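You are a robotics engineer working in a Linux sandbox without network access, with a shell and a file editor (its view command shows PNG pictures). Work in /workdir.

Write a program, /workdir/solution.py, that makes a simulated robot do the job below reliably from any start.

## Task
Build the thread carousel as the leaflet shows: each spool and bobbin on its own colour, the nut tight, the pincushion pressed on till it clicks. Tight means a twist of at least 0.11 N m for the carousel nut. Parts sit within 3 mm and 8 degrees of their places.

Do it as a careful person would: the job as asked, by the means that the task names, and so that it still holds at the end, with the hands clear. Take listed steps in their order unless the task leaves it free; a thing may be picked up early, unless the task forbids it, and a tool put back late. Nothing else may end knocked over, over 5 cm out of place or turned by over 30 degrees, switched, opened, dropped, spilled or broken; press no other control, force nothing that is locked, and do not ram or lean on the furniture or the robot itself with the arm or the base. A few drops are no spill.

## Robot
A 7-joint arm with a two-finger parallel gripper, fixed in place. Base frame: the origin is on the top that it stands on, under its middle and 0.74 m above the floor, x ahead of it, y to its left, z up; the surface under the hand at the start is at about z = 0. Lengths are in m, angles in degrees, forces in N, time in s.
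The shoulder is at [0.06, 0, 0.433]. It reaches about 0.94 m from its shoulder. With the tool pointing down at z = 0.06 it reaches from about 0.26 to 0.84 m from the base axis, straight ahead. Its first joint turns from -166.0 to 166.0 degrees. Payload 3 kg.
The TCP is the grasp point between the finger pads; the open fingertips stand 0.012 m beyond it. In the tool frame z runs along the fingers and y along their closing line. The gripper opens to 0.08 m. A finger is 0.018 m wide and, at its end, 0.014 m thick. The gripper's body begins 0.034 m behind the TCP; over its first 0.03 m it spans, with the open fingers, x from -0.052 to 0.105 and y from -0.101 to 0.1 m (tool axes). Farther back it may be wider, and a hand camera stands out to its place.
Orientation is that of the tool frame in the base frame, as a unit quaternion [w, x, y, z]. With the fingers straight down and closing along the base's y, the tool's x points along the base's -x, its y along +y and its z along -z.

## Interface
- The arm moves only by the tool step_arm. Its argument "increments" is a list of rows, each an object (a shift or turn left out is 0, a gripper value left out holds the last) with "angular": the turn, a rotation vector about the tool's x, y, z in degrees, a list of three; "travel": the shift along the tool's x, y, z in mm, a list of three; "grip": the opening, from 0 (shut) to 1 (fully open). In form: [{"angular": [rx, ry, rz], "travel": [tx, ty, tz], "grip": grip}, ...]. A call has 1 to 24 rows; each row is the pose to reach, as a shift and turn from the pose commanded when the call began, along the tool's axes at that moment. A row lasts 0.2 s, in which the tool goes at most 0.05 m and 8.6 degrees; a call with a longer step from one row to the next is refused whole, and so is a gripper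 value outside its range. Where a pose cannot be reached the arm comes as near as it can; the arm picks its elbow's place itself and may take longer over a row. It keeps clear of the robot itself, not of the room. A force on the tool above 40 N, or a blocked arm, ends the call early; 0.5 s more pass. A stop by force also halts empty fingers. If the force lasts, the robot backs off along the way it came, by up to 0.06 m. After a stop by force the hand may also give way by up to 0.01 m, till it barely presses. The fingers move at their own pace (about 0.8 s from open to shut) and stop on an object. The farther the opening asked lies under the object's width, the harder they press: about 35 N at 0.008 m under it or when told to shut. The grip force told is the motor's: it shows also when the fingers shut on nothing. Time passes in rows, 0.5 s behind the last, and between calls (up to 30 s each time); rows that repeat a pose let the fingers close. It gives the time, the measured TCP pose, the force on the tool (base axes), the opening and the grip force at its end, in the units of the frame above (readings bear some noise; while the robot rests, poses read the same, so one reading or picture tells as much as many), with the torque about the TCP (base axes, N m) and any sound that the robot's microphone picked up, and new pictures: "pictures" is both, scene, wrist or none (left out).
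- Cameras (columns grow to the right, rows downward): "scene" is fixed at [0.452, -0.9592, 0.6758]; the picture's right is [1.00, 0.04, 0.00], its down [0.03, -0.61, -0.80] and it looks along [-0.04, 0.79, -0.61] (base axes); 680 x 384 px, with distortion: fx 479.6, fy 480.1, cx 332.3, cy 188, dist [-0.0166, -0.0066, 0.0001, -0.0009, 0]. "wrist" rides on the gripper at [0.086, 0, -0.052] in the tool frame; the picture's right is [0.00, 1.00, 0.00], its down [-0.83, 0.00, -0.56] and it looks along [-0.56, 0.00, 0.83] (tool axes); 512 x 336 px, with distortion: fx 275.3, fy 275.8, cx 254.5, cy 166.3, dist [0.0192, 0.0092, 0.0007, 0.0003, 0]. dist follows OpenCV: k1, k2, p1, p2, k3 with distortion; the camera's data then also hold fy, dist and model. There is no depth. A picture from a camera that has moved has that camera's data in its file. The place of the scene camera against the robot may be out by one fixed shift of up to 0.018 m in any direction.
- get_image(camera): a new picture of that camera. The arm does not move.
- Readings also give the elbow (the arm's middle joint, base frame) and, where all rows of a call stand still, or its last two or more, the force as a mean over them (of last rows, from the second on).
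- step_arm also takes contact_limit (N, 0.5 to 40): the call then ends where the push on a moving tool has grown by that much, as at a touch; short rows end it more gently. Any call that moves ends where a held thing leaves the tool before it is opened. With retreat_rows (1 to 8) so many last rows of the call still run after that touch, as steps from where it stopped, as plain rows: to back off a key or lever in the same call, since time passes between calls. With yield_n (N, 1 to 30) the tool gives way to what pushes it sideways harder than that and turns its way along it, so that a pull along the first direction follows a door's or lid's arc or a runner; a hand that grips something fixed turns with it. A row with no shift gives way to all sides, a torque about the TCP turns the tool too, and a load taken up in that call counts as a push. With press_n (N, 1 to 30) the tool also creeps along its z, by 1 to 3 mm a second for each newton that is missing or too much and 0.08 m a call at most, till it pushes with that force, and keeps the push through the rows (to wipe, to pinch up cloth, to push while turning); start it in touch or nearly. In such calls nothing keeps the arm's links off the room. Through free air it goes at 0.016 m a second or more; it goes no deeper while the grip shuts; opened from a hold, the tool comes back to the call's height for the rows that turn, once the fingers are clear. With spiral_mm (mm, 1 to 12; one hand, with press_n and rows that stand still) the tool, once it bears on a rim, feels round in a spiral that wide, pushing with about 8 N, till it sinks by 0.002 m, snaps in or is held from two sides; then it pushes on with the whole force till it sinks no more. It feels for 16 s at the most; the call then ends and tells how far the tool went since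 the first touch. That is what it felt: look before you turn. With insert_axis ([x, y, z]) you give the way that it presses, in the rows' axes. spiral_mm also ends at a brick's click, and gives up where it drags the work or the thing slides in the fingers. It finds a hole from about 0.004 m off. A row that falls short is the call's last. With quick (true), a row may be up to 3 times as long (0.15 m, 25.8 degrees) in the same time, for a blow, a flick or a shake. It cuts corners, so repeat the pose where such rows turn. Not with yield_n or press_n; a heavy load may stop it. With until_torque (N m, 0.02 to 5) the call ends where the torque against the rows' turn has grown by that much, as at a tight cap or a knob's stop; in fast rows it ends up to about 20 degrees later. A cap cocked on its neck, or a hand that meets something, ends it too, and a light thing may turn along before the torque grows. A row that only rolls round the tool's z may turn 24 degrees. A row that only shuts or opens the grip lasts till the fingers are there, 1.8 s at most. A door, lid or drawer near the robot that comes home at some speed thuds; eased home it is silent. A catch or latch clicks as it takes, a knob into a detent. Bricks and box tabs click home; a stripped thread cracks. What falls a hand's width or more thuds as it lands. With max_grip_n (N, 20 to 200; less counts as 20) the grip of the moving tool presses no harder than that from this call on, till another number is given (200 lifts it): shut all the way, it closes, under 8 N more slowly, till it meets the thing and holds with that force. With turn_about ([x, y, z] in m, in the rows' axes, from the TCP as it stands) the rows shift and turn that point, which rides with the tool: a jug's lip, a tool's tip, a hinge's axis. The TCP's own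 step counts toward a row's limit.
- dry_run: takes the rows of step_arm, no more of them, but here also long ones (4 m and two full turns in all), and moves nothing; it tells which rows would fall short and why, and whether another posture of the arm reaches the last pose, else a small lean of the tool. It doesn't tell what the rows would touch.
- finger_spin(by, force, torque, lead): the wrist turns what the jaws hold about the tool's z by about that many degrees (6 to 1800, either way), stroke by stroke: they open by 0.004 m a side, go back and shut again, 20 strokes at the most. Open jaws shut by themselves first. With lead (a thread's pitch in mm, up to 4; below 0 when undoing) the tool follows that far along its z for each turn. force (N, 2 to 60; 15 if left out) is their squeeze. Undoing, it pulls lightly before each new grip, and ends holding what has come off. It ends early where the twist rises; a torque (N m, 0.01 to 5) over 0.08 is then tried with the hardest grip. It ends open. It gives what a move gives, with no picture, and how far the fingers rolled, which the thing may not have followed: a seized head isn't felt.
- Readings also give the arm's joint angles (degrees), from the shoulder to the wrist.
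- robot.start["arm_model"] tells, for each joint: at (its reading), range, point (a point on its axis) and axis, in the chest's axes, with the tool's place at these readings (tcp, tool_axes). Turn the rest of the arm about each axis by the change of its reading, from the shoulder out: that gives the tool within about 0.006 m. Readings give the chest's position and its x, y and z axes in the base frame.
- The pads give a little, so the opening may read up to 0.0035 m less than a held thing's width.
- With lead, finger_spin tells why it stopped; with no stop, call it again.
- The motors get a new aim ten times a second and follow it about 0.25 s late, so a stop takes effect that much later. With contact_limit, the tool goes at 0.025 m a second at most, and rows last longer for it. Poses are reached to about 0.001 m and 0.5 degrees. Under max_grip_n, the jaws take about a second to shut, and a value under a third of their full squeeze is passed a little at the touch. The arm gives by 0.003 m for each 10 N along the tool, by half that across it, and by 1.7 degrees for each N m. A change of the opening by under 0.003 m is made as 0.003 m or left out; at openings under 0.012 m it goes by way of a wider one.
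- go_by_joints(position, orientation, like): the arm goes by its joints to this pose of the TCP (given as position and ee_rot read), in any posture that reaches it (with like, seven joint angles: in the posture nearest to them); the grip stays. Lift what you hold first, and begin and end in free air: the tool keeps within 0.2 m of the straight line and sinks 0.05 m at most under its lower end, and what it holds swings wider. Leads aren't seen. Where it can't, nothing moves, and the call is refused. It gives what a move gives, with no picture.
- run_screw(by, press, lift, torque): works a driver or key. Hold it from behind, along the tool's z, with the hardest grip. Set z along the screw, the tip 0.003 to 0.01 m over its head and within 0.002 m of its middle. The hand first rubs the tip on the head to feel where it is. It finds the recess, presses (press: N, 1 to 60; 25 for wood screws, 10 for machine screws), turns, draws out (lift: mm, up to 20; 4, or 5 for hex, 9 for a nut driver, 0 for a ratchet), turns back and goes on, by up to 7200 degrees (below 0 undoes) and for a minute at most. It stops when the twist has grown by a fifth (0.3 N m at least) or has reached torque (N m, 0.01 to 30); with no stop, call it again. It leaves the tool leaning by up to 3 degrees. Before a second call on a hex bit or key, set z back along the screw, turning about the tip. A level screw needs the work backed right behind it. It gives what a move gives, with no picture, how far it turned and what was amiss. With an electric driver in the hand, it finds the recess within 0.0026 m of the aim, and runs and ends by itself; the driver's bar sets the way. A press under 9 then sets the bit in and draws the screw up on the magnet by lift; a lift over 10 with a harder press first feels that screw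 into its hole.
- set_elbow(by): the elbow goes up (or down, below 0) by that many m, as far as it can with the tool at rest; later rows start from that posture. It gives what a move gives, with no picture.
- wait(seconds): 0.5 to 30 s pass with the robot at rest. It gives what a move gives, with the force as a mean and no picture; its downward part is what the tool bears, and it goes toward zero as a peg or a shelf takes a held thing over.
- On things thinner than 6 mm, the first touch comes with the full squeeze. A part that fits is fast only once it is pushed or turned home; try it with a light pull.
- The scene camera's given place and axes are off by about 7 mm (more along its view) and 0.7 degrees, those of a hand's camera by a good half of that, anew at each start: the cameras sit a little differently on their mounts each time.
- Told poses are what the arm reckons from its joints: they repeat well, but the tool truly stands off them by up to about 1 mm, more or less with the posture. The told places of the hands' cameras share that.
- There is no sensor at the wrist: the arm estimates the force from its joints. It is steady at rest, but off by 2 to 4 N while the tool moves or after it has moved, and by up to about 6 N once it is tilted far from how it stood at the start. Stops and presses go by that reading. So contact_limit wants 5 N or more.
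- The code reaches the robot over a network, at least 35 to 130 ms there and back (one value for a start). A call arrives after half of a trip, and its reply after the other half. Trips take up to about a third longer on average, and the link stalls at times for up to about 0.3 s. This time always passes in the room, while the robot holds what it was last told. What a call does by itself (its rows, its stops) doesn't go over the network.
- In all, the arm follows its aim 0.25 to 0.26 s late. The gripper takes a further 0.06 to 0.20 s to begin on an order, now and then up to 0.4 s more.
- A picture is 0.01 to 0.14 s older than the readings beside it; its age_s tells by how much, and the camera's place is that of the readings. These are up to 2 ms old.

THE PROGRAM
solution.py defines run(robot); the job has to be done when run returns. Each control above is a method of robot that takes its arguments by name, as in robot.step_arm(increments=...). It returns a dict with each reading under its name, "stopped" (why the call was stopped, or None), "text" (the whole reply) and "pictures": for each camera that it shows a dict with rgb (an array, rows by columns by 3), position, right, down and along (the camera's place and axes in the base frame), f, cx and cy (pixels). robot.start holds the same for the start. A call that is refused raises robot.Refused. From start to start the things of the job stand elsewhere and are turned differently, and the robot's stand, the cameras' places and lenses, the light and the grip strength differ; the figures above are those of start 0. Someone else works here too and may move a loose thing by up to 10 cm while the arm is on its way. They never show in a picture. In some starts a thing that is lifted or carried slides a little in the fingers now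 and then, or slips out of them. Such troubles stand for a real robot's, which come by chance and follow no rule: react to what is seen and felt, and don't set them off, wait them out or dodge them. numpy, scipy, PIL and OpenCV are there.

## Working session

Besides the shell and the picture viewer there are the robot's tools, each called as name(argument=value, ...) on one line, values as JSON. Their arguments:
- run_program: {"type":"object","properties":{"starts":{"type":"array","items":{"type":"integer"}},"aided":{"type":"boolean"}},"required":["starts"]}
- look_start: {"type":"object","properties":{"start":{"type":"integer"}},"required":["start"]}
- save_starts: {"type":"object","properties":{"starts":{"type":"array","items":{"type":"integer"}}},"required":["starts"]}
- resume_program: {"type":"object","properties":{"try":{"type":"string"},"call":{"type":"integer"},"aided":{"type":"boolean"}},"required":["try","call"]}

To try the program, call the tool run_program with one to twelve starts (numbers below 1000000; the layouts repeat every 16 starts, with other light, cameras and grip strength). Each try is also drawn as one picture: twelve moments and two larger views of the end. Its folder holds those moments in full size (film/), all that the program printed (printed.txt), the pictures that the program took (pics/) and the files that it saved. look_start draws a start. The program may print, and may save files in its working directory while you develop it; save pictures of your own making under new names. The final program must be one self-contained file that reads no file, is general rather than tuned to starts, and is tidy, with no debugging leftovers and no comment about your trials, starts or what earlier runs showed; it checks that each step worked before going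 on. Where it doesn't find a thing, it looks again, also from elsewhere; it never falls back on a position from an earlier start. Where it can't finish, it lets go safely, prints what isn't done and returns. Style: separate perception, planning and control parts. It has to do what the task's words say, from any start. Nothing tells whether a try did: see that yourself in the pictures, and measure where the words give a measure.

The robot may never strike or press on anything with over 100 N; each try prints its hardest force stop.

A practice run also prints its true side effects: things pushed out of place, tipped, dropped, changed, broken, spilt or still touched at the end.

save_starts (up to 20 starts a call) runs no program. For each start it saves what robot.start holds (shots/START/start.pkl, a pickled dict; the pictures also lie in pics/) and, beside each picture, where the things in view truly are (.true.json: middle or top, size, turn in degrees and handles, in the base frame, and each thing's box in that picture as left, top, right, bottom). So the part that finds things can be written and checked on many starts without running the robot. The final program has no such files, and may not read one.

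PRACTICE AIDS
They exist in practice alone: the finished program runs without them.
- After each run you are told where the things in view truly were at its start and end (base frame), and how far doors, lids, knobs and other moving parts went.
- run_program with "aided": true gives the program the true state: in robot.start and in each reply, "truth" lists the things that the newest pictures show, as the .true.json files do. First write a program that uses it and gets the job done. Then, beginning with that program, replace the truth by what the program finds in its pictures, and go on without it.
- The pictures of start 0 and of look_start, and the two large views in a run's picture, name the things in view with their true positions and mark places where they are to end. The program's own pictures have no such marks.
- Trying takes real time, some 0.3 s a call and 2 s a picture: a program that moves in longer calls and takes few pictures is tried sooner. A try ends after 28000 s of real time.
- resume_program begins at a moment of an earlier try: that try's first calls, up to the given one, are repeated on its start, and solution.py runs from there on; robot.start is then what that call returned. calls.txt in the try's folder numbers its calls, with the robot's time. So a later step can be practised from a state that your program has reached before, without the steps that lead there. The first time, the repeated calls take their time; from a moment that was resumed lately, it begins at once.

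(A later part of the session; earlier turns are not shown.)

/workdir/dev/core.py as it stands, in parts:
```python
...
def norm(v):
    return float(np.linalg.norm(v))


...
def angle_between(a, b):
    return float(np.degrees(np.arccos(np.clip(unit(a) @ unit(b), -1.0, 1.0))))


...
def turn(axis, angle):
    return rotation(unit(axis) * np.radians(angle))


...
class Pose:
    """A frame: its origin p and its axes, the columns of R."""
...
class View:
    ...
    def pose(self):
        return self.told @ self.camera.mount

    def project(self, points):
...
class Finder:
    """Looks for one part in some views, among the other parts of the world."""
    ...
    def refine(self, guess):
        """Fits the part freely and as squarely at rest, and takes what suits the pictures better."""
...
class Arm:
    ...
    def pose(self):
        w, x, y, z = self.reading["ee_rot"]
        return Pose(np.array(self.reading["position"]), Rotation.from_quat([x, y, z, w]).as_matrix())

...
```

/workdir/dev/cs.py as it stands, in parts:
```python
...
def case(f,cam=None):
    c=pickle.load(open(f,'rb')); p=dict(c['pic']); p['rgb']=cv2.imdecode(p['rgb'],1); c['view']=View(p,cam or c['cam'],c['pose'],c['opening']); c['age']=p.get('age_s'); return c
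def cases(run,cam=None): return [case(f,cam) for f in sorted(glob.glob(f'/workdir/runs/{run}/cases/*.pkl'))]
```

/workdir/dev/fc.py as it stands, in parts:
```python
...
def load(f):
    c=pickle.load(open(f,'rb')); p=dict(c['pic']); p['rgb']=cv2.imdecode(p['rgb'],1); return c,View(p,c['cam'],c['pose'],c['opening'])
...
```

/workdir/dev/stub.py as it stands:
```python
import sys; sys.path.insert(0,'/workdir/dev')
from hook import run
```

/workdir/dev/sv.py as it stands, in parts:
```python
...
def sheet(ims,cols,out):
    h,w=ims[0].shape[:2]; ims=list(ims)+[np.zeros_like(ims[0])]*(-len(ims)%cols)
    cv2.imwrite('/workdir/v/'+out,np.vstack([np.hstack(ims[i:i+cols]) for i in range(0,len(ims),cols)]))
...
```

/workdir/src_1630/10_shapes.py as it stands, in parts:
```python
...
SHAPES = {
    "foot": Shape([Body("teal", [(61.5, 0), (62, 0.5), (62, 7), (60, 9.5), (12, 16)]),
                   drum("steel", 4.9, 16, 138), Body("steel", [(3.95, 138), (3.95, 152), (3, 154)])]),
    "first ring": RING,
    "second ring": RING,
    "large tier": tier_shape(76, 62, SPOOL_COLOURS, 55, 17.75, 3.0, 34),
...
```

```bash
cd /workdir; sed -n '/== nut #49/,/== pincushion/p' runs/050_start6013/log.txt | grep -v carrier | cut -c1-165 | head -100; sed -n '/== aside yellow spool/,+16p' runs/050_start6012/log.txt | cut -c1-160
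```

```text
 663 == nut #494
 667  inspect nut [896.5 141.7  15.3] tilt 134 err -
 667 == aside nut #499
 675  pick psi 170  c13.0(y174 p36 r0 o43)
 679  confirm [-0.2  0.3  0. ] - #503
 693  in hand [-2.6 -0.2  8.2] told [-0.1 -0.3 -0.1] d [0. 0. 0.] psi 171.3 y 0.0 p0.67 e0.54 s1.8 o28.8 err - #513
 697  let go at [329.9 262.8  23.9] F [-0.4, 0.6, 4.2] #514
 701 == nut #516
 704  inspect nut [330.5 259.6  26.1] tilt 47 err -
 704  pick psi -2  c0.2(y116 p45 r0 o43)
 706  confirm [-0.2  0.5  0.8] - #524
 710  thread c0.1(y19 p1 r-0 o37) #528
 714  in hand [ 0.2 -0.3  4.3] told [ 0.4 -0.3  0.1] d [0. 0. 0.] psi 0.9 y 0.0 p0.79 e0.37 s1.8 o28.6 err - #533
 721  in hand [ 0.2 -0.3  4.3] told [-0.7  0.3 -3.1] d [0. 0. 0.] psi 0.9 y 0.0 p0.77 e0.39 s1.8 o28.6 err - #535
 728  in hand [ 0.2 -0.3  4.3] told [-2.1  0.4 -6.1] d [0. 0. 0.] psi 0.9 y 0.0 p0.77 e0.36 s1.8 o28.6 err - #537
 735  in hand [ 0.2 -0.3  4.3] told [-3.2  0.1 -8.7] d [0. 0. 0.] psi 0.9 y 0.0 p0.77 e0.35 s1.8 o28.6 err - #539
 743  in hand [ 0.2 -0.4  3.8] told [ -3.9  -0.  -10.9] d [-0.  -0.1 -0.5] psi 0.9 y 0.0 p0.77 e0.39 s1.8 o28.6 err - #541
 752  lower (0, 4) end 7.2 got 28.2 rise 11.2 STOP #543
 757  in hand [ 0.2 -0.4  3.8] told [ 0.2 -0.2  1.2] d [0. 0. 0.] psi 0.9 y 0.0 p0.77 e0.36 s1.8 o28.6 err - #545
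 764  in hand [ 0.2 -0.4  3.8] told [-0.6 -0.2 -1.9] d [0. 0. 0.] psi 0.9 y 0.0 p0.78 e0.39 s1.8 o28.6 err - #547
 771  in hand [ 0.2 -0.4  3.8] told [-1.9 -0.2 -4.7] d [0. 0. 0.] psi 0.9 y 0.0 p0.78 e0.37 s1.8 o28.6 err - #549
 778  in hand [ 0.2 -0.4  3.8] told [-3.1 -0.3 -7.4] d [0. 0. 0.] psi 0.9 y 0.0 p0.76 e0.36 s1.8 o28.6 err - #551
 786  in hand [ 0.2 -0.4  3.8] told [ -3.9  -0.4 -10. ] d [0. 0. 0.] psi 0.9 y 0.0 p0.77 e0.37 s1.8 o28.6 err - #553
 797  lower (0, 0) end 0.5 got 27.3 rise 11.2 STOP #555
 805  in hand [ 0.2 -0.4  3.8] told [-4.2  0.4 -9.4] d [0. 0. 0.] psi 0.9 y 0.0 p0.76 e0.36 s1.8 o28.6 err - #557
 813  in hand [ 0.2 -0.4  3.8] told [ -4.1   0.2 -11.8] d [0. 0. 0.] psi 0.9 y 0.0 p0.77 e0.36 s1.8 o28.6 err - #559
 822  in hand [ 0.2 -0.4  3.8] told [ -4.6   0.3 -14.2] d [0. 0. 0.] psi 0.9 y 0.0 p0.78 e0.38 s1.8 o28.6 err - #561
 828    #562 step_arm stopped: stopped in row 3: the force on the tool passed its limit at 40 N (the readings are from after the stop); the c heard: None F [-1.0, 0.
 835 !! nut: the nut met something over the foot
 850  in hand [ 0.3 -0.7 -3.5] told [-0.   0.6 -0.2] d [ 0.1 -0.3 -7.2] psi 1.0 y 0.0 p0.77 e0.31 s1.6 o29.4 err - #570
 852  let go at [349.3 293.   30.2] F [0.1, 0.0, -0.2] #571
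 860 == nut #578
 864  inspect nut [351.  291.7  30.2] tilt 12 err -
 865  pick psi -2  c0.1(y-12 p10 r0 o43)
 867  confirm [ 0.1 -0.1 -0.4] - #586
 872  thread c0.1(y18 p0 r-0 o37) #590
 875  in hand [ 0.2 -0.   4.5] told [ 0.2  0.3 -0.5] d [0. 0. 0.] psi 0.1 y -0.0 p0.78 e0.33 s1.8 o29.2 err - #595
 882  in hand [ 0.2 -0.   4.5] told [-1.1  0.2 -3.4] d [0. 0. 0.] psi 0.1 y -0.0 p0.76 e0.35 s1.8 o29.2 err - #597
 890  in hand [ 0.2 -0.   4.5] told [-2.2  0.4 -5.7] d [0. 0. 0.] psi 0.1 y -0.0 p0.75 e0.34 s1.8 o29.2 err - #599
 898  in hand [ 0.2 -0.1  4. ] told [-2.7  0.3 -8.1] d [ 0.  -0.1 -0.5] psi 0.2 y -0.0 p0.76 e0.36 s1.8 o29.2 err - #601
 906  in hand [ 0.2 -0.2 -2.2] told [-2.2 -0.4 -5.4] d [-0.  -0.1 -6.2] psi 0.3 y 0.0 p0.80 e0.31 s1.6 o29.2 err - #603
 915  lower (0, 4) end 7.2 got 23.5 rise 11.2 STOP #605
 919  in hand [ 0.2 -0.2 -2.2] told [0.2 0.1 0.8] d [0. 0. 0.] psi 0.3 y 0.0 p0.82 e0.32 s1.6 o29.2 err - #607
 926 !! nut: the nut met something over the foot
 931  in hand [ 0.2 -0.2 -2.2] told [-0.1 -0.   0.2] d [0. 0. 0.] psi 0.3 y 0.0 p0.76 e0.31 s1.6 o29.2 err - #616
 936  let go at [349.7 292.7  30.1] F [-1.7, -0.2, 1.6] #617
 944 == nut #623
 949  inspect nut [350.9 292.2  28.4] tilt 10 err -
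 949  pick psi 1  c0.2(y-148 p10 r0 o43)
 953  confirm [-0.5  0.4  1.5] - #631
 958  thread c0.1(y22 p2 r-0 o37) #635
 963  in hand [-1.1 -0.   4.6] told [-0.1  0.3  0.2] d [0. 0. 0.] psi 2.0 y 0.0 p0.78 e0.33 s1.8 o28.8 err - #640
 969  in hand [-1.1 -0.   4.6] told [-0.7 -0.  -3.3] d [0. 0. 0.] psi 2.0 y 0.0 p0.82 e0.34 s1.8 o28.6 err - #642
 975  in hand [-1.1 -0.   4.6] told [-2.2  0.1 -5.9] d [0. 0. 0.] psi 2.0 y 0.0 p0.81 e0.34 s1.8 o28.6 err - #644
 984  in hand [-1.1 -0.   4.6] told [-2.4  0.1 -8.5] d [0. 0. 0.] psi 2.0 y 0.0 p0.83 e0.36 s1.8 o28.6 err - #646
 992  in hand [-1.1 -0.2  4.2] told [ -2.7   0.1 -10.3] d [ 0.  -0.2 -0.4] psi 2.0 y 0.0 p0.83 e0.35 s1.8 o28.6 err - #648
1000  lower (0, 4) end 7.2 got 27.0 rise 11.2 STOP #650
1004  in hand [-1.1 -0.5  3.8] told [0.1 0.2 0.5] d [ 0.  -0.2 -0.3] psi 2.0 y 0.0 p0.79 e0.41 s1.8 o28.8 err - #652
1012  in hand [-1.1 -0.5  3.8] told [-0.1  0.  -2. ] d [0. 0. 0.] psi 2.0 y 0.0 p0.79 e0.40 s1.8 o28.8 err - #654
1021  in hand [-1.1 -0.5  3.8] told [-1.1  0.1 -4.4] d [0. 0. 0.] psi 2.0 y 0.0 p0.76 e0.37 s1.8 o28.8 err - #656
1029  in hand [-1.1 -0.5  3.8] told [-2.   0.4 -6.6] d [0. 0. 0.] psi 2.0 y 0.0 p0.78 e0.38 s1.8 o28.8 err - #658
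1038  in hand [-1.1 -0.5  3.8] told [-2.8  0.5 -8.8] d [0. 0. 0.] psi 2.0 y 0.0 p0.76 e0.38 s1.8 o28.8 err - #660
1049  lower (0, 0) end 0.8 got 25.8 rise 11.2 STOP #662
1077    #663 finger_spin stopped: the grip shut on nothing heard: thud F [-0.4, 0.7, 0.0] 
1077 !! nut: there is nothing between the fingers to turn
1077 == nut #663
1081  find again nut #668
1109  found again nut [ 356.9 -131.6   17.6]
1114  inspect nut [ 356.3 -131.7   18.8] tilt 39 err -
1115  pick psi -3  c0.4(y-111 p36 r0 o43)
1117  confirm [-0.5 -0.3  0.2] - #721
1121  thread c0.1(y-158 p-4 r0 o37) #725
1126  in hand [-0.5 -0.4  4.2] told [0.3 0.3 0. ] d [0. 0. 0.] psi -4.0 y -0.0 p0.66 e0.53 s1.8 o29.2 err - #730
1128  in hand [-0.5 -0.4  4.2] told [ 0.1  0.1 -0.1] d [0. 0. 0.] psi -4.0 y -0.0 p0.70 e0.59 s1.8 o29.2 err - #732
1131  lower (0, 4) end 7.2 got 13.1 rise 11.2 STOP #733
1133  in hand [-0.5 -0.4  4.2] told [0.3 0.2 0.7] d [0. 0. 0.] psi -4.0 y -0.0 p0.69 e0.56 s1.8 o29.2 err - #735
1135  in hand [-0.5 -0.4  4.2] told [-0.6  0.4  0.1] d [0. 0. 0.] psi -4.0 y -0.0 p0.67 e0.55 s1.8 o29.2 err - #737
1139  lower (0, 0) end 0.0 got 9.7 rise 11.2 STOP #738
1156  spin (180, 1.25, 0.18) False rolled 180.0 [510.5 203.5 179.8] F [-1.0, 0.6, 0.5] #739
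1249  spin (900, 1.25, 0.18) False rolled 900.0 [509.8 202.7 176.5] F [0.3, 1.3, -0.1] #741
1344  spin (900, 1.25, 0.18) False rolled 900.0 [510.4 202.5 173.3] F [0.4, 1.2, -0.7] #743
1382    #745 finger_spin stopped: the twist at the wrist rose to the torque asked for heard: None F [1.3, 2.2, 0.1] 
1382  spin (600, 1.25, 0.18) True rolled 144.0 [510.5 202.7 172.4] F [1.3, 2.2, 0.1] #745
1399    #747 finger_spin stopped: the twist at the wrist rose to the torque asked for heard: None F [0.4, 0.4, -0.2] 
1399  spin (30, 1.25, 0.18) True rolled 2.0 [509.9 202.5 171.7] F [0.4, 0.4, -0.2] #747
1400 == pincushion #748
 288 == aside yellow spool #174
 294  pick psi -45 ends c8.5(y-1 p45 r0 o55)
 299  confirm [0.  0.3 0. ] - #179
 314  in hand [-5.5  0.3 10.5] told [ 0.1  0.3 -0.2] d [0. 0. 0.] psi 147.4 y 57.3 p0.86 e0.68 s1.6 o41.7 err - #187
 318    #188 step_arm stopped: stopped in row 17: the held thing left the tool; the commanded pose is now the measured one heard: None F [-0.9, -0.8, 4.4] 
 318  let go at [559.3 333.2  37.3] F [-0.9, -0.8, 4.4] #188
 321 == yellow spool #190
 324  inspect yellow spool [555.3 335.7  22.5] tilt 90 err -
 325  pick psi -45  c1.1(y41 p45 r0 o42)
 327  confirm [-0.   0.3  0. ] - #198
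 331  thread c0.0(y-149 p-45 r-0 o36) #202
 338  in hand [-1.7  0.6  5.8] told [-0.1 -0.1 -0.2] d [0. 0. 0.] psi -44.9 y -0.1 p0.77 e0.55 s1.6 o27.3 err - #206
 338  carrier True p0.38 e0.92 s0.8 yaw -89.7 err -
 341  in hand [-1.7  0.6  5.8] told [-0.1  0.4 -0.5] d [0. 0. 0.] psi -44.9 y -0.1 p0.78 e0.55 s1.6 o27.3 err - #208
 341  carrier True p0.48 e0.87 s0.5 yaw -89.7 err -
 344  lower (0, 0) end 0.0 got 0.1 rise 26.0  #209
 344  let go at [503.  208.8  61. ] F [-2.6, -0.8, 1.7] #209
```

```bash
cd /workdir/dev; export OMP_NUM_THREADS=1 OPENBLAS_NUM_THREADS=1; ls ../runs/050_start6013/cases | awk '$1>="0494" && $1<"0640"' | tr -d '.pkl' | tr '\n' ' '; grep -n '"nut"' ../src/10_shapes.py; sed -n '/^def nut/,/^def /p' ../src/10_shapes.py; grep -n -i "nut" ../src/10_shapes.py | head; cat > /tmp/v.py <<'E'
import sys; sys.path.insert(0,'/workdir/dev')
from cs import *
import glob,os
run=sys.argv[1]; ims=[]
for n in map(int,sys.argv[3:]):
    c=case(f'/workdir/runs/{run}/cases/{n:04d}.pkl'); v=c['view']; name=sys.argv[2]
    p=c['pose']@c['held'].pose if c['held'] else c['world'].parts[name]
    x,y=v.project(p.p[None])[0]; r=int(1.7*SHAPES[name].reach*v.f[0]/norm(v.pose.p-p.p))
    im=cv2.getRectSubPix(np.ascontiguousarray(v.rgb[...,::-1]),(2*r,2*r),(float(x),float(y))); im=cv2.resize(im,(200,200),interpolation=cv2.INTER_CUBIC)
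    cv2.putText(im,str(n),(3,15),0,.5,(0,255,255)); ims.append(im)
sheet(ims,min(6,len(ims)),'a.png')
E
```

```text
0494 0497 0499 0503 0505 0513 0518 0520 0524 0526 0533 0535 0537 0539 0541 0545 0547 0549 0551 0553 0557 0559 0561 0570 0576 0578 0580 0582 0586 0588 0595 0597 0599 0601 0603 0607 0616 0621 0623 0625 0627 0631 0633 138:    "nut": Shape([drum("brown", 8, 0, 5.5), drum("brown", 15.05, 5.5, 19.5, (0, 0.5)),
152:         "dish", "nut", "pincushion"]
155:FASTENED = ("nut", "pincushion")
158:         "dish": 130 * MM, "nut": 142.8 * MM, "pincushion": 143.2 * MM + KNOB_TOP}
138:    "nut": Shape([drum("brown", 8, 0, 5.5), drum("brown", 15.05, 5.5, 19.5, (0, 0.5)),
152:         "dish", "nut", "pincushion"]
155:FASTENED = ("nut", "pincushion")
158:         "dish": 130 * MM, "nut": 142.8 * MM, "pincushion": 143.2 * MM + KNOB_TOP}
```

```bash
cd /workdir/dev; sed -n 138,140p ../src/10_shapes.py; python3 /tmp/v.py 050_start6013 nut 497 499 513 518 520 526 533 570 580 582 625 733 2>&1 | tail -1; python3 /tmp/v.py 050_start6013 nut 497 499 513 518 520 526 533 570 580 582 625 730
```

```text
    "nut": Shape([drum("brown", 8, 0, 5.5), drum("brown", 15.05, 5.5, 19.5, (0, 0.5)),
                  Body("brown", [(5.85, 19.5), (5.85, 29), (4.8, 30)])], [Spot("hole", 4.3, 0.1, -1)]),
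    "pincushion": Shape([drum("brown", 17.8, 0, 11),
FileNotFoundError: [Errno 2] No such file or directory: '/workdir/runs/050_start6013/cases/0733.pkl'
```

View /workdir/v/a.png

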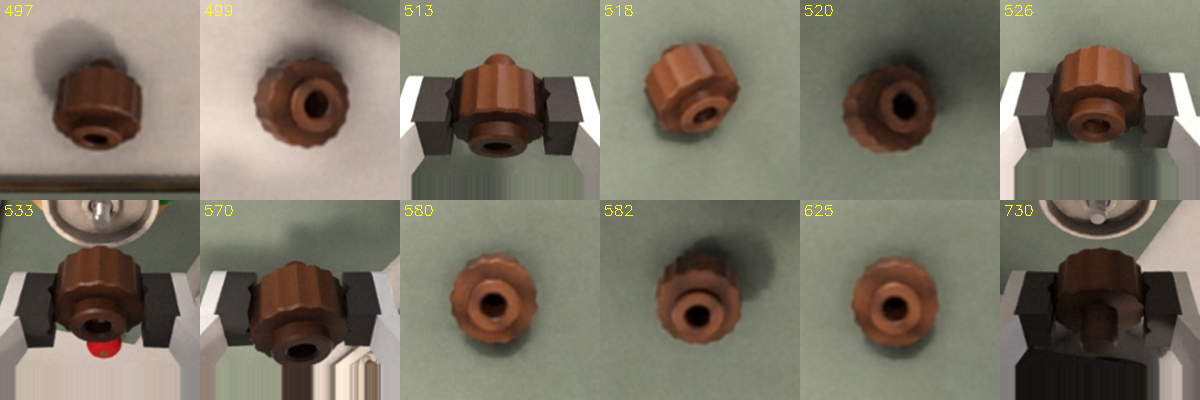

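```bash
cd /workdir/dev; export OMP_NUM_THREADS=1 OPENBLAS_NUM_THREADS=1; sed -n '/^class Skin/,/^def drum/p' ../src/10_shapes.py | head -60; grep -n "class Spot" -A14 ../src/10_shapes.py; cat > nutflip.py <<'E'
from cs import *
import glob,os
from multiprocessing import Pool
def flipped(shape,pose,at):
    return pose@Pose(np.array([0,0,2*at]),turn([1,0,0],180))
def one(run):
    out=[]; fs=sorted(glob.glob(f'/workdir/runs/{run}/cases/*.pkl')); cs=[]
    for f in fs[-60:]:
        c=pickle.load(open(f,'rb'))
        if 'confirm' in c['stack'] or ('pick' in c['stack'] and 'look' in c['stack'] and 'nut' in c['world'].parts and norm(c['pose'].p-c['world'].parts['nut'].p)<.06):
            k=fs.index(f); V=[case(g) for g in fs[k-2:k]]; W=c['world']; F=Finder(W,'nut',[v['view'] for v in V]); p=W.parts['nut']
            a=F.refine(p); b=F.refine(flipped(SHAPES['nut'],p,-.0025))
            out.append('%s#%d tilt %.0f p%.2f e%.2f m%.2f | flip %.0f p%.2f e%.2f m%.2f'%(run[-4:],c['n'],angle_between(a.pose.axis,UP),a.paint,a.edges,a.merit,angle_between(b.pose.axis,UP),b.paint,b.edges,b.merit))
    return out
for r in Pool(2).imap(one,sys.argv[1:]): print(*r,sep='\n')
E
python3 nutflip.py 050_start6013 050_start6014 050_start6008 047_start6002 047_start6010 047_start6001 047_start6003 047_start6004
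```

```text
class Skin:
    """Points spread over a shape's surface, each with its material and its area along its normal."""

    def __init__(self, shape):
        spacing = np.sqrt(shape.radius * (shape.radius + shape.height) / 40)
        points, areas, materials = [], [], []
        for body in shape.bodies:
            profile = np.vstack([[0, body.circles[0, 1]], body.circles, [0, body.circles[-1, 1]]])
            for start, end in zip(profile[:-1], profile[1:]):
                count = int(np.ceil(norm(end - start) / spacing))
                wide, rise = (end - start) / count
                for r, z in start + np.outer(np.arange(count) + 0.5, [wide, rise]):
                    n = int(2 * np.pi * r / spacing) + 3
                    ring = circle((0, 0), 1.0, 0.0, n) @ turn(UP, 137.0 * len(points))
                    points.append(r * ring + [*body.at, z])
                    areas.append((rise * ring - wide * UP) * 2 * np.pi * r / n)
                    materials += [body.material] * n
        points, areas, materials = np.vstack(points), np.vstack(areas), np.array(materials, object)
        for spot in shape.spots:
            if spot.material != "rim":
                materials[(np.linalg.norm(points[:, :2] - spot.at, axis=1) < spot.radius)
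                          & (np.abs(points[:, 2] - spot.height) < 1.5 * MM)] = spot.material
        probes = points + 0.3 * MM * unit(areas)
        buried = ((np.linalg.norm(probes[:, None, :2] - shape.inner[:, :2], axis=2) < shape.inner[:, 2])
                  & (probes[:, 2:] > shape.inner[:, 3]) & (probes[:, 2:] < shape.inner[:, 4])).any(1)
        keep = ~buried & (materials != "hole")
        self.points, self.areas, self.materials = points[keep], areas[keep], materials[keep]


def circle(at, radius, height, count=48):
    a = np.linspace(0, 2 * np.pi, count, endpoint=False)
    radius = radius * (1 + (np.pi / count) ** 2 / 3)
    return np.column_stack([at[0] + radius * np.cos(a), at[1] + radius * np.sin(a),
                            np.full(count, height)])


def drum(material, radius, low, high, bevels=(0, 0), **options):
15:class Spot:
16-    """A flat circle in mm on a face that looks up (1) or down (-1): a hole, a rim, a colour dot."""
17-
18-    def __init__(self, material, radius, height, facing=1, at=(0.0, 0.0), weight=1.0):
19-        self.material, self.facing, self.weight = material, facing, weight
20-        self.radius, self.height = radius * MM, height * MM
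21-        self.at = np.array(at, float) * MM
22-
23-
24-class Shape:
25-    """A part's model. Heights are given from its underside; its frame sits at half height."""
26-
27-    def __init__(self, bodies, spots=(), reversible=False):
28-        self.bodies, self.spots, self.reversible = bodies, list(spots), reversible
29-        self.height = max(b.circles[:, 1].max() for b in bodies)
6013#631 tilt 9 p0.81 e0.57 m2.31 | flip 180 p0.87 e0.65 m2.81
6013#721 tilt 39 p0.81 e0.70 m2.70 | flip 141 p0.77 e0.49 m2.07
6014#499 tilt 0 p0.86 e0.72 m3.00 | flip 180 p0.70 e0.36 m1.85
6014#520 tilt 0 p0.83 e0.64 m2.73 | flip 180 p0.74 e0.39 m1.96
6008#528 tilt 0 p0.85 e0.69 m2.90 | flip 178 p0.88 e0.56 m2.37
6008#548 tilt 0 p0.85 e0.69 m2.89 | flip 180 p0.77 e0.39 m1.97
6002#516 tilt 90 p0.93 e0.72 m3.03 | flip 90 p0.79 e0.55 m2.41
6002#537 tilt 90 p0.90 e0.72 m3.00 | flip 90 p0.79 e0.54 m2.39
6002#557 tilt 0 p0.83 e0.73 m2.97 | flip 180 p0.72 e0.33 m1.76
6010#536 tilt 90 p0.85 e0.67 m2.80 | flip 90 p0.74 e0.41 m2.00
6010#557 tilt 0 p0.83 e0.61 m2.65 | flip 180 p0.77 e0.30 m1.75
6001#506 tilt 0 p0.90 e0.66 m2.85 | flip 180 p0.70 e0.30 m1.67
6001#527 tilt 0 p0.85 e0.65 m2.76 | flip 180 p0.79 e0.40 m2.04
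6003#477 tilt 0 p0.86 e0.73 m3.02 | flip 180 p0.82 e0.41 m2.08
6004#531 tilt 0 p0.88 e0.74 m3.05 | flip 180 p0.80 e0.36 m1.93
```

```bash
cd /workdir; ls; wc -l src/*.py; cat src/35_find.py
```

```text
build.sh
data
dev
mont.py
pics
runs
shots
solution.py
src
src_0840
src_1000
src_1045
src_1320
src_1420
src_1630
start0
v
   121 src/00_head.py
   200 src/10_shapes.py
    83 src/20_view.py
   146 src/25_fit.py
    89 src/30_board.py
   306 src/35_find.py
    99 src/40_kin.py
   337 src/45_world.py
   354 src/50_grasp.py
   109 src/60_ctrl.py
   189 src/70_cell.py
   226 src/75_survey.py
   217 src/80_handle.py
   121 src/90_job.py
  2597 total

# =============================================================================
# Perception: finding parts by their colours
# =============================================================================

# Hue and its half width in degrees, then the ranges of saturation and of brightness.
PAINTS = {
    "red": (0, 8, 0.30, 1, 0, 2), "orange": (21, 5, 0.33, 1, 0, 2), "yellow": (51, 8, 0.29, 1, 0, 2),
    "green": (128, 20, 0.16, 1, 0, 2), "blue": (-133, 12, 0.18, 1, 0, 2),
    "purple": (-80, 20, 0.13, 1, 0, 2), "wood": (44, 17, 0.07, 0.22, 0.3, 2),
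    "brass": (44, 8, 0.16, 0.31, 0.2, 2), "teal": (182, 18, 0.055, 0.15, 0, 0.6),
    "brown": (19, 9, 0.11, 0.33, 0, 0.6), "white": (30, 60, 0, 0.055, 0.45, 2),
}
LEADING_PAINT = {"foot": "teal", "ring": "brass", "tier": "wood", "dish": "white", "nut": "brown",
                 "pincushion": "red"}


def leading_paint(name):
    return LEADING_PAINT.get(name.split()[-1], name.split()[0])


def hues(view):
    """Hue, saturation and brightness of each pixel, with the camera's tint taken out."""
    if "hues" not in view.cache:
        r, g, b = np.moveaxis(view.smooth / view.camera.white, 2, 0)
        u, v = r - (g + b) / 2, 0.866 * (g - b)
        view.cache["hues"] = (np.degrees(np.arctan2(v, u)), np.hypot(u, v) / (r + g + b + 0.06),
                              np.maximum(np.maximum(r, g), b))
    return view.cache["hues"]


def busyness(view):
    """0 on plain surfaces and straight edges, 1 where edges run several ways, as on a small part."""
    if "busy" not in view.cache:
        light = np.log(view.smooth.mean(2) + 0.15)
        dx, dy = (cv2.Sobel(light, cv2.CV_32F, *order, scale=1 / 8) for order in ((1, 0), (0, 1)))
        blur = 0.005 * view.f[0] / max(view.pose.p[2], 0.1)
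        a, b, c = (cv2.GaussianBlur(m, (0, 0), blur) for m in (dx * dx, dx * dy, dy * dy))
        weaker = np.sqrt(np.maximum((a + c) / 2 - np.hypot((a - c) / 2, b), 0))
        view.cache["busy"] = np.clip((weaker - 0.005) / 0.008, 0, 1)
    return view.cache["busy"]


def likeness(view, paint):
    """1 where a pixel has this paint, -1 where it has not, 0 where it is too dark to tell."""
    if paint not in PAINTS:
        return np.zeros(view.open.shape, np.float32)
    if paint not in view.cache:
        hue, saturation, value = hues(view)
        middle, half, weak, strong, dark, bright = PAINTS[paint]
        off_hue = (np.abs(wrap(hue - middle)) - half) / (0.4 * half + 2)
        if paint == "white":
            off_hue = np.minimum(off_hue, (saturation - 0.015) / 0.01)
        off = np.max([off_hue, (weak - saturation) / (0.4 * weak + 0.01), (saturation - strong) / 0.06,
                      (dark - value) / 0.15, (value - bright) / 0.15], axis=0)
        share = np.clip(1 - off, 0, 1)
        if paint == "white":
            share *= busyness(view)
        if paint in ("brass", "wood"):
            glare = np.clip((view.smooth[..., :2].min(2) - 0.9) / 0.05, 0, 1) * busyness(view)
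            share = np.maximum(share, 0.8 * glare)
        view.cache[paint] = ((2 * share - 1) * np.clip((value - 0.05) / 0.1, 0, 1)).astype(np.float32)
    return view.cache[paint]


def unexplained(view, world, *without):
    """1 for the pixels that show neither the leaflet, the robot nor a part already placed."""
    mask = view.open.copy()
    view.fill(mask, world.leaflet.world(corners(LEAFLET)), 0)
    for box in ROBOT_BODY:
        view.fill(mask, corners(box), 0)
    for shape, pose in world.others(*without):
        for body in shape.bodies:
            view.fill(mask, pose.world(body.points), 0)
    return cv2.erode(mask, np.ones((3, 3), np.uint8)).astype(np.float32)


def paint_scores(shape, p, R, views, masks, others=()):
    """For many poses, the area whose colours agree less the area that does not, and the area seen."""
    skin = shape.skin
    points = p[:, None] + skin.points @ R.transpose(0, 2, 1)
    agreeing, seen = np.zeros((2, len(p)))
    for view, mask in zip(views, masks):
        toward = np.einsum("hi,hij->hj", unit(view.pose.p - p), R)
        areas = np.maximum(toward @ skin.areas.T, 0) * min(1.0, 0.35 / norm(view.pose.p - p[0]))
        at = np.clip(np.rint(view.project(points)).astype(int), 0, view.size - 1)
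        at = at[..., 1] * view.size[0] + at[..., 0]
        areas *= mask.ravel()[at] * unhidden(view, points.reshape(-1, 3), in_front(
            view, shape, Pose(p[0]), others)).reshape(at.shape)
        for paint in set(skin.materials) & set(PAINTS):
            own = skin.materials == paint
            agreeing += (areas[:, own] * likeness(view, paint).ravel()[at[:, own]]).sum(1)
            seen += areas[:, own].sum(1)
    return agreeing / shape.reach ** 2, seen / shape.reach ** 2


def edge_score(shape, pose, views, others):
    """The share of the model's outline that lies on edges in the pictures."""
    found = total = 0.0
    for view in views:
        edge = outline(shape, pose, view, in_front(view, shape, pose, others))
        if len(edge.points) >= 8:
            offsets, strengths = find_edges(view, edge, 1.5)
            found += edge.weights @ (np.exp(-(offsets / 1.2) ** 2) * np.minimum(strengths / 0.04, 1))
            total += edge.weights.sum()
    return found / (total + 10)


def attitudes(shape):
    """The ways in which a part may lie, and how unusual each is."""
    if shape.pegs:
        return np.array([turn(UP, a) for a in range(0, 360, 15)]), np.zeros(24)
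    tilts = [(0, 1, 0.0), (18, 6, 0.06), (38, 10, 0.08), (64, 12, 0.12), (90, 24, 0.03)]
    if shape.radius > 0.04:
        tilts = tilts[:1]
    elif shape is SHAPES["nut"]:
        tilts += [(134, 12, 0.03)]
    found = [(turn(level(a), tilt), oddness) for tilt, count, oddness in tilts
             for a in np.arange(count) * 360 / count if not (shape.reversible and tilt == 90 and a >= 180)]
    return np.array([R for R, _ in found]), np.array([oddness for _, oddness in found])


def resting_height(world, shape, p, R):
    """How high the middle of the part lies when it touches the ground, for many poses."""
    rim = shape.points[::4] @ R.transpose(0, 2, 1)
    return (world.ground(p[:, None] + rim) - rim[..., 2]).max(1)


def settled(world, shape, pose):
    """The pose squarely standing or lying on the ground that is near this one, if any is."""
    tilt = angle_between(pose.axis, UP)
    if 25 < tilt < 70 or 110 < tilt < 160:
        return None
    axis = unit(pose.axis * [1, 1, 0]) if 70 <= tilt <= 110 else UP * np.sign(pose.axis[2])
    R = swing(pose.axis, axis) @ pose.R
    rise = -(shape.points @ R[2]).min()
    grounds = world.ground(pose.p + circle((0, 0), 0.003, 0.0, 6))
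    return Pose(np.array([*pose.p[:2], rise + grounds[np.abs(grounds + rise - pose.p[2]).argmin()]]), R)


def leaning(world, shape, pose):
    """The pose of a standing part that has tipped off an edge of the mat or the rack, if it would."""
    R = np.array([turn(axis, angle) for axis in world.mat.R.T[:2] for angle in range(-42, 43, 2)])
    R = R @ swing(pose.axis, UP) @ pose.R
    heights = resting_height(world, shape, np.tile(pose.p, (len(R), 1)), R)
    best = heights.argmin()
    return Pose(np.array([*pose.p[:2], heights[best]]), R[best]) if R[best, 2, 2] < 0.9999 else None


@dataclass
class Sighting:
    """A pose with the shares of its colours and edges that agree, and how much of it was seen."""
    pose: Pose
    paint: float = 0.0
    edges: float = 0.0
    seen: float = 0.0
    square: bool = False

    @property
    def merit(self):
        return (self.paint + 3 * self.edges + 0.2 * self.square) * self.seen / (self.seen + 0.3)

    @property
    def sure(self):
        return self.paint > 0.0 and self.paint + 2 * self.edges > 1.3 and self.seen > 0.4

    @property
    def sharp(self):
        """Sure by its outline too, so that a tier's colour dot cannot pass for it."""
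        return self.sure and self.edges > 0.5


def best_of(sightings):
    return max(sightings, key=lambda sighting: sighting.merit, default=None)


class Finder:
    """Looks for one part in some views, among the other parts of the world."""

    def __init__(self, world, name, views, aloft=False):
        """A part that is aloft, in the hand or on the carousel, may show in front of the others."""
        self.world, self.name, self.shape = world.without(name), name, SHAPES[name]
        self.views, self.others = views, world.screens(name)
        self.masks = [view.open if aloft else unexplained(view, world, name) for view in views]

    def best_views(self, pose, count=5):
        """The views that show most of the part from nearest, with their masks."""
        points = pose.world(self.shape.skin.points[::5])
        worth = [(view.shows(view.project(points)) & (view.pose.local(points)[:, 2] > 0.03)).mean() ** 2
                 / norm(view.pose.p - pose.p) for view in self.views]
        chosen = [k for k in np.argsort(worth)[::-1][:count] if worth[k] > 0.1]
        return [self.views[k] for k in chosen], [self.masks[k] for k in chosen]

    def judge(self, pose, square=False):
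        views, masks = self.best_views(pose)
        agreeing, seen = paint_scores(self.shape, pose.p[None], pose.R[None], views, masks, self.others)
        return Sighting(pose, agreeing[0] / (seen[0] + 1e-6),
                        edge_score(self.shape, pose, views, self.others), seen[0], square)

    def fitted(self, pose, slack, frame=np.eye(3), rough=3 * MM):
        """Fits the edges, which may at first be off by about rough."""
        views, _ = self.best_views(pose)
        if not views:
            return pose
        first = max(2.0, rough * views[0].f[0] / norm(views[0].pose.p - pose.p))
        spreads = np.geomspace(first, 1.2, 6 + int(first / 3))
        return fit(self.shape, pose, views, self.others, spreads, slack, frame=frame)

    def apart(self, square, pose):
        """How far a pose, once lifted out of the ground, is from one that is squarely at rest."""
        around = pose.p + circle((0, 0), 0.003, 0.0, 6)
        lowest = resting_height(self.world, self.shape, around, np.tile(pose.R, (6, 1, 1))).min()
        lifted = np.array([*pose.p[:2], max(pose.p[2], min(lowest, square.p[2]))])
        return norm(lifted - square.p) + self.shape.radius * norm(cross(square.axis, pose.axis))

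    def refine(self, guess):
        """Fits the part freely and as squarely at rest, and takes what suits the pictures better."""
        free = self.fitted(guess, (5, 5, 5, 20, 20, 20))
        found = [self.judge(free)]
        for pose in (settled(self.world, self.shape, guess), settled(self.world, self.shape, free)):
            if pose and not any(norm(pose.p - s.pose.p) < 1.5 * MM and s.square for s in found):
                pose = self.fitted(pose, (5, 5, 0.15, 0.02, 0.02, 20))
                rest = resting_height(self.world, self.shape, pose.p[None], pose.R[None])[0]
                found.append(self.judge(pose, square=abs(rest - pose.p[2]) < 2 * MM))
        tipped = free.axis[2] > 0.7 and leaning(self.world, self.shape, free)
        if tipped:
            found.append(self.judge(self.fitted(tipped, (5, 5, 2, 5, 5, 20))))
        best = best_of(found)
        alike = [s for s in found if s.square and s.sure and self.apart(s.pose, best.pose) < 3 * MM]
        best = best_of(alike) or best
        if self.shape.reversible and best.pose.axis[2] < 0:
            best.pose = best.pose @ Pose(np.zeros(3), turn([1, 0, 0], 180))
        return best

    def places(self, middle, half_sizes, count):
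        """Points where the part's leading paint gathers, in a rectangle in line with the mat."""
        cell = 0.004
        x, y = np.meshgrid(*(np.arange(-half, half, cell) for half in half_sizes))
        grid = middle.p + np.dstack([x, y, 0 * x]) @ self.world.mat.R.T
        grid[..., 2] = min(self.shape.height / 2, 0.008) + np.maximum(self.world.ground(grid), MAT[5])
        blur = 0.45 * self.shape.radius / cell
        votes, seen = np.zeros((2, *x.shape), np.float32)
        for view, mask in zip(self.views, self.masks):
            paint = np.maximum(likeness(view, leading_paint(self.name)), 0)
            votes += on_plane(view, paint * mask, grid)
            seen += on_plane(view, mask, grid)
        votes = cv2.GaussianBlur(votes, (0, 0), blur) / (cv2.GaussianBlur(seen, (0, 0), blur) + 0.5)
        peaks = (votes >= cv2.dilate(votes, np.ones((5, 5)))) & (votes > max(0.03, 0.3 * votes.max()))
        return grid[peaks][np.argsort(-votes[peaks])[:count]]

    def guesses(self, place, count):
        """The poses near a place whose colours agree best, in unlike attitudes."""
        views, masks = self.best_views(Pose(place), 4)
        axes, oddness = attitudes(self.shape)
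        p = np.tile(place, (len(axes), 1))
        ring = np.vstack([np.zeros(3), circle((0, 0), 1.0, 0.0, 7)])
        R = np.repeat(axes, len(ring), axis=0)
        for step in np.geomspace(0.004 + 0.4 * self.shape.radius, 0.0015, 5 + int(self.shape.radius / 0.02)):
            tried = (p[:, None] + step * ring).reshape(-1, 3)
            tried[:, 2] = resting_height(self.world, self.shape, tried, R)
            scores = paint_scores(self.shape, tried, R, views, masks)[0].reshape(len(axes), -1)
            p = tried.reshape(len(axes), -1, 3)[np.arange(len(axes)), scores.argmax(1)]
        scores = scores.max(1) - oddness * np.abs(scores).max()
        chosen = []
        for k in np.argsort(-scores):
            if scores[k] > 0 and all(angle_between(axes[k, :, 2], pose.axis) > 24 for pose in chosen):
                chosen.append(Pose(p[k], axes[k]))
        return chosen[:count]

    def level_guesses(self, pose, span, count):
        """The poses whose colours agree best among all level shifts and turns of this one."""
        x, y = np.meshgrid(*[np.arange(-span, span + MM, 0.01)] * 2)
        p = pose.p + np.column_stack([x.ravel(), y.ravel(), np.zeros(x.size)])
        found = []
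        for R in (turn(UP, angle) @ pose.R for angle in range(0, 360, 12)):
            scores = paint_scores(self.shape, p, np.tile(R, (len(p), 1, 1)), self.views, self.masks)[0]
            found.append((scores.max(), Pose(p[scores.argmax()], R)))
        return [guess for _, guess in sorted(found, key=lambda pair: -pair[0])[:count]]

    def improve(self, sighting):
        """Where the edges agree poorly, starts afresh from other attitudes on the same spot."""
        if sighting is None or sighting.edges > 0.72 or sighting.paint < -0.2:
            return sighting
        pose = sighting.pose
        if self.shape.radius > 0.04:
            sole = Pose(self.shape.height / 2 * UP)
            stand = (pose @ sole.inverse()).p
            starts = [Pose(stand, R @ swing(pose.axis, UP) @ pose.R) @ sole for R in [np.eye(3)] + [
                turn(level(a), tilt) for tilt in (3, 6.5) for a in range(0, 360, 45)]]
        else:
            R = attitudes(self.shape)[0]
            heights = resting_height(self.world, self.shape, np.tile(pose.p, (len(R), 1)), R)
            starts = [Pose(np.array([*pose.p[:2], (z + pose.p[2]) / 2]), axes) for z, axes in zip(heights, R)]
        views, _ = self.best_views(pose, 3)
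        spread = max(2.0, 2 * MM * views[0].f[0] / norm(views[0].pose.p - pose.p)) if views else 0
        tried = [fit(self.shape, start, views, self.others, (spread, spread, 2)) for start in starts if views]
        tried.sort(key=lambda p: -edge_score(self.shape, p, views, self.others))
        return best_of([sighting] + [self.refine(start) for start in tried[:3]])

    def search(self, middle, half_sizes):
        """The best sighting within a rectangle round the pose middle, or None."""
        guesses = [self.guesses(place, 3) for place in self.places(middle, half_sizes, 4)]
        firsts = [(self.refine(poses[0]), poses[1:]) for poses in guesses if poses]
        least = 0.7 * max((first.merit for first, _ in firsts), default=0)
        return self.improve(best_of([first for first, _ in firsts] + [
            self.refine(pose) for first, rest in firsts if first.merit >= least for pose in rest]))
```

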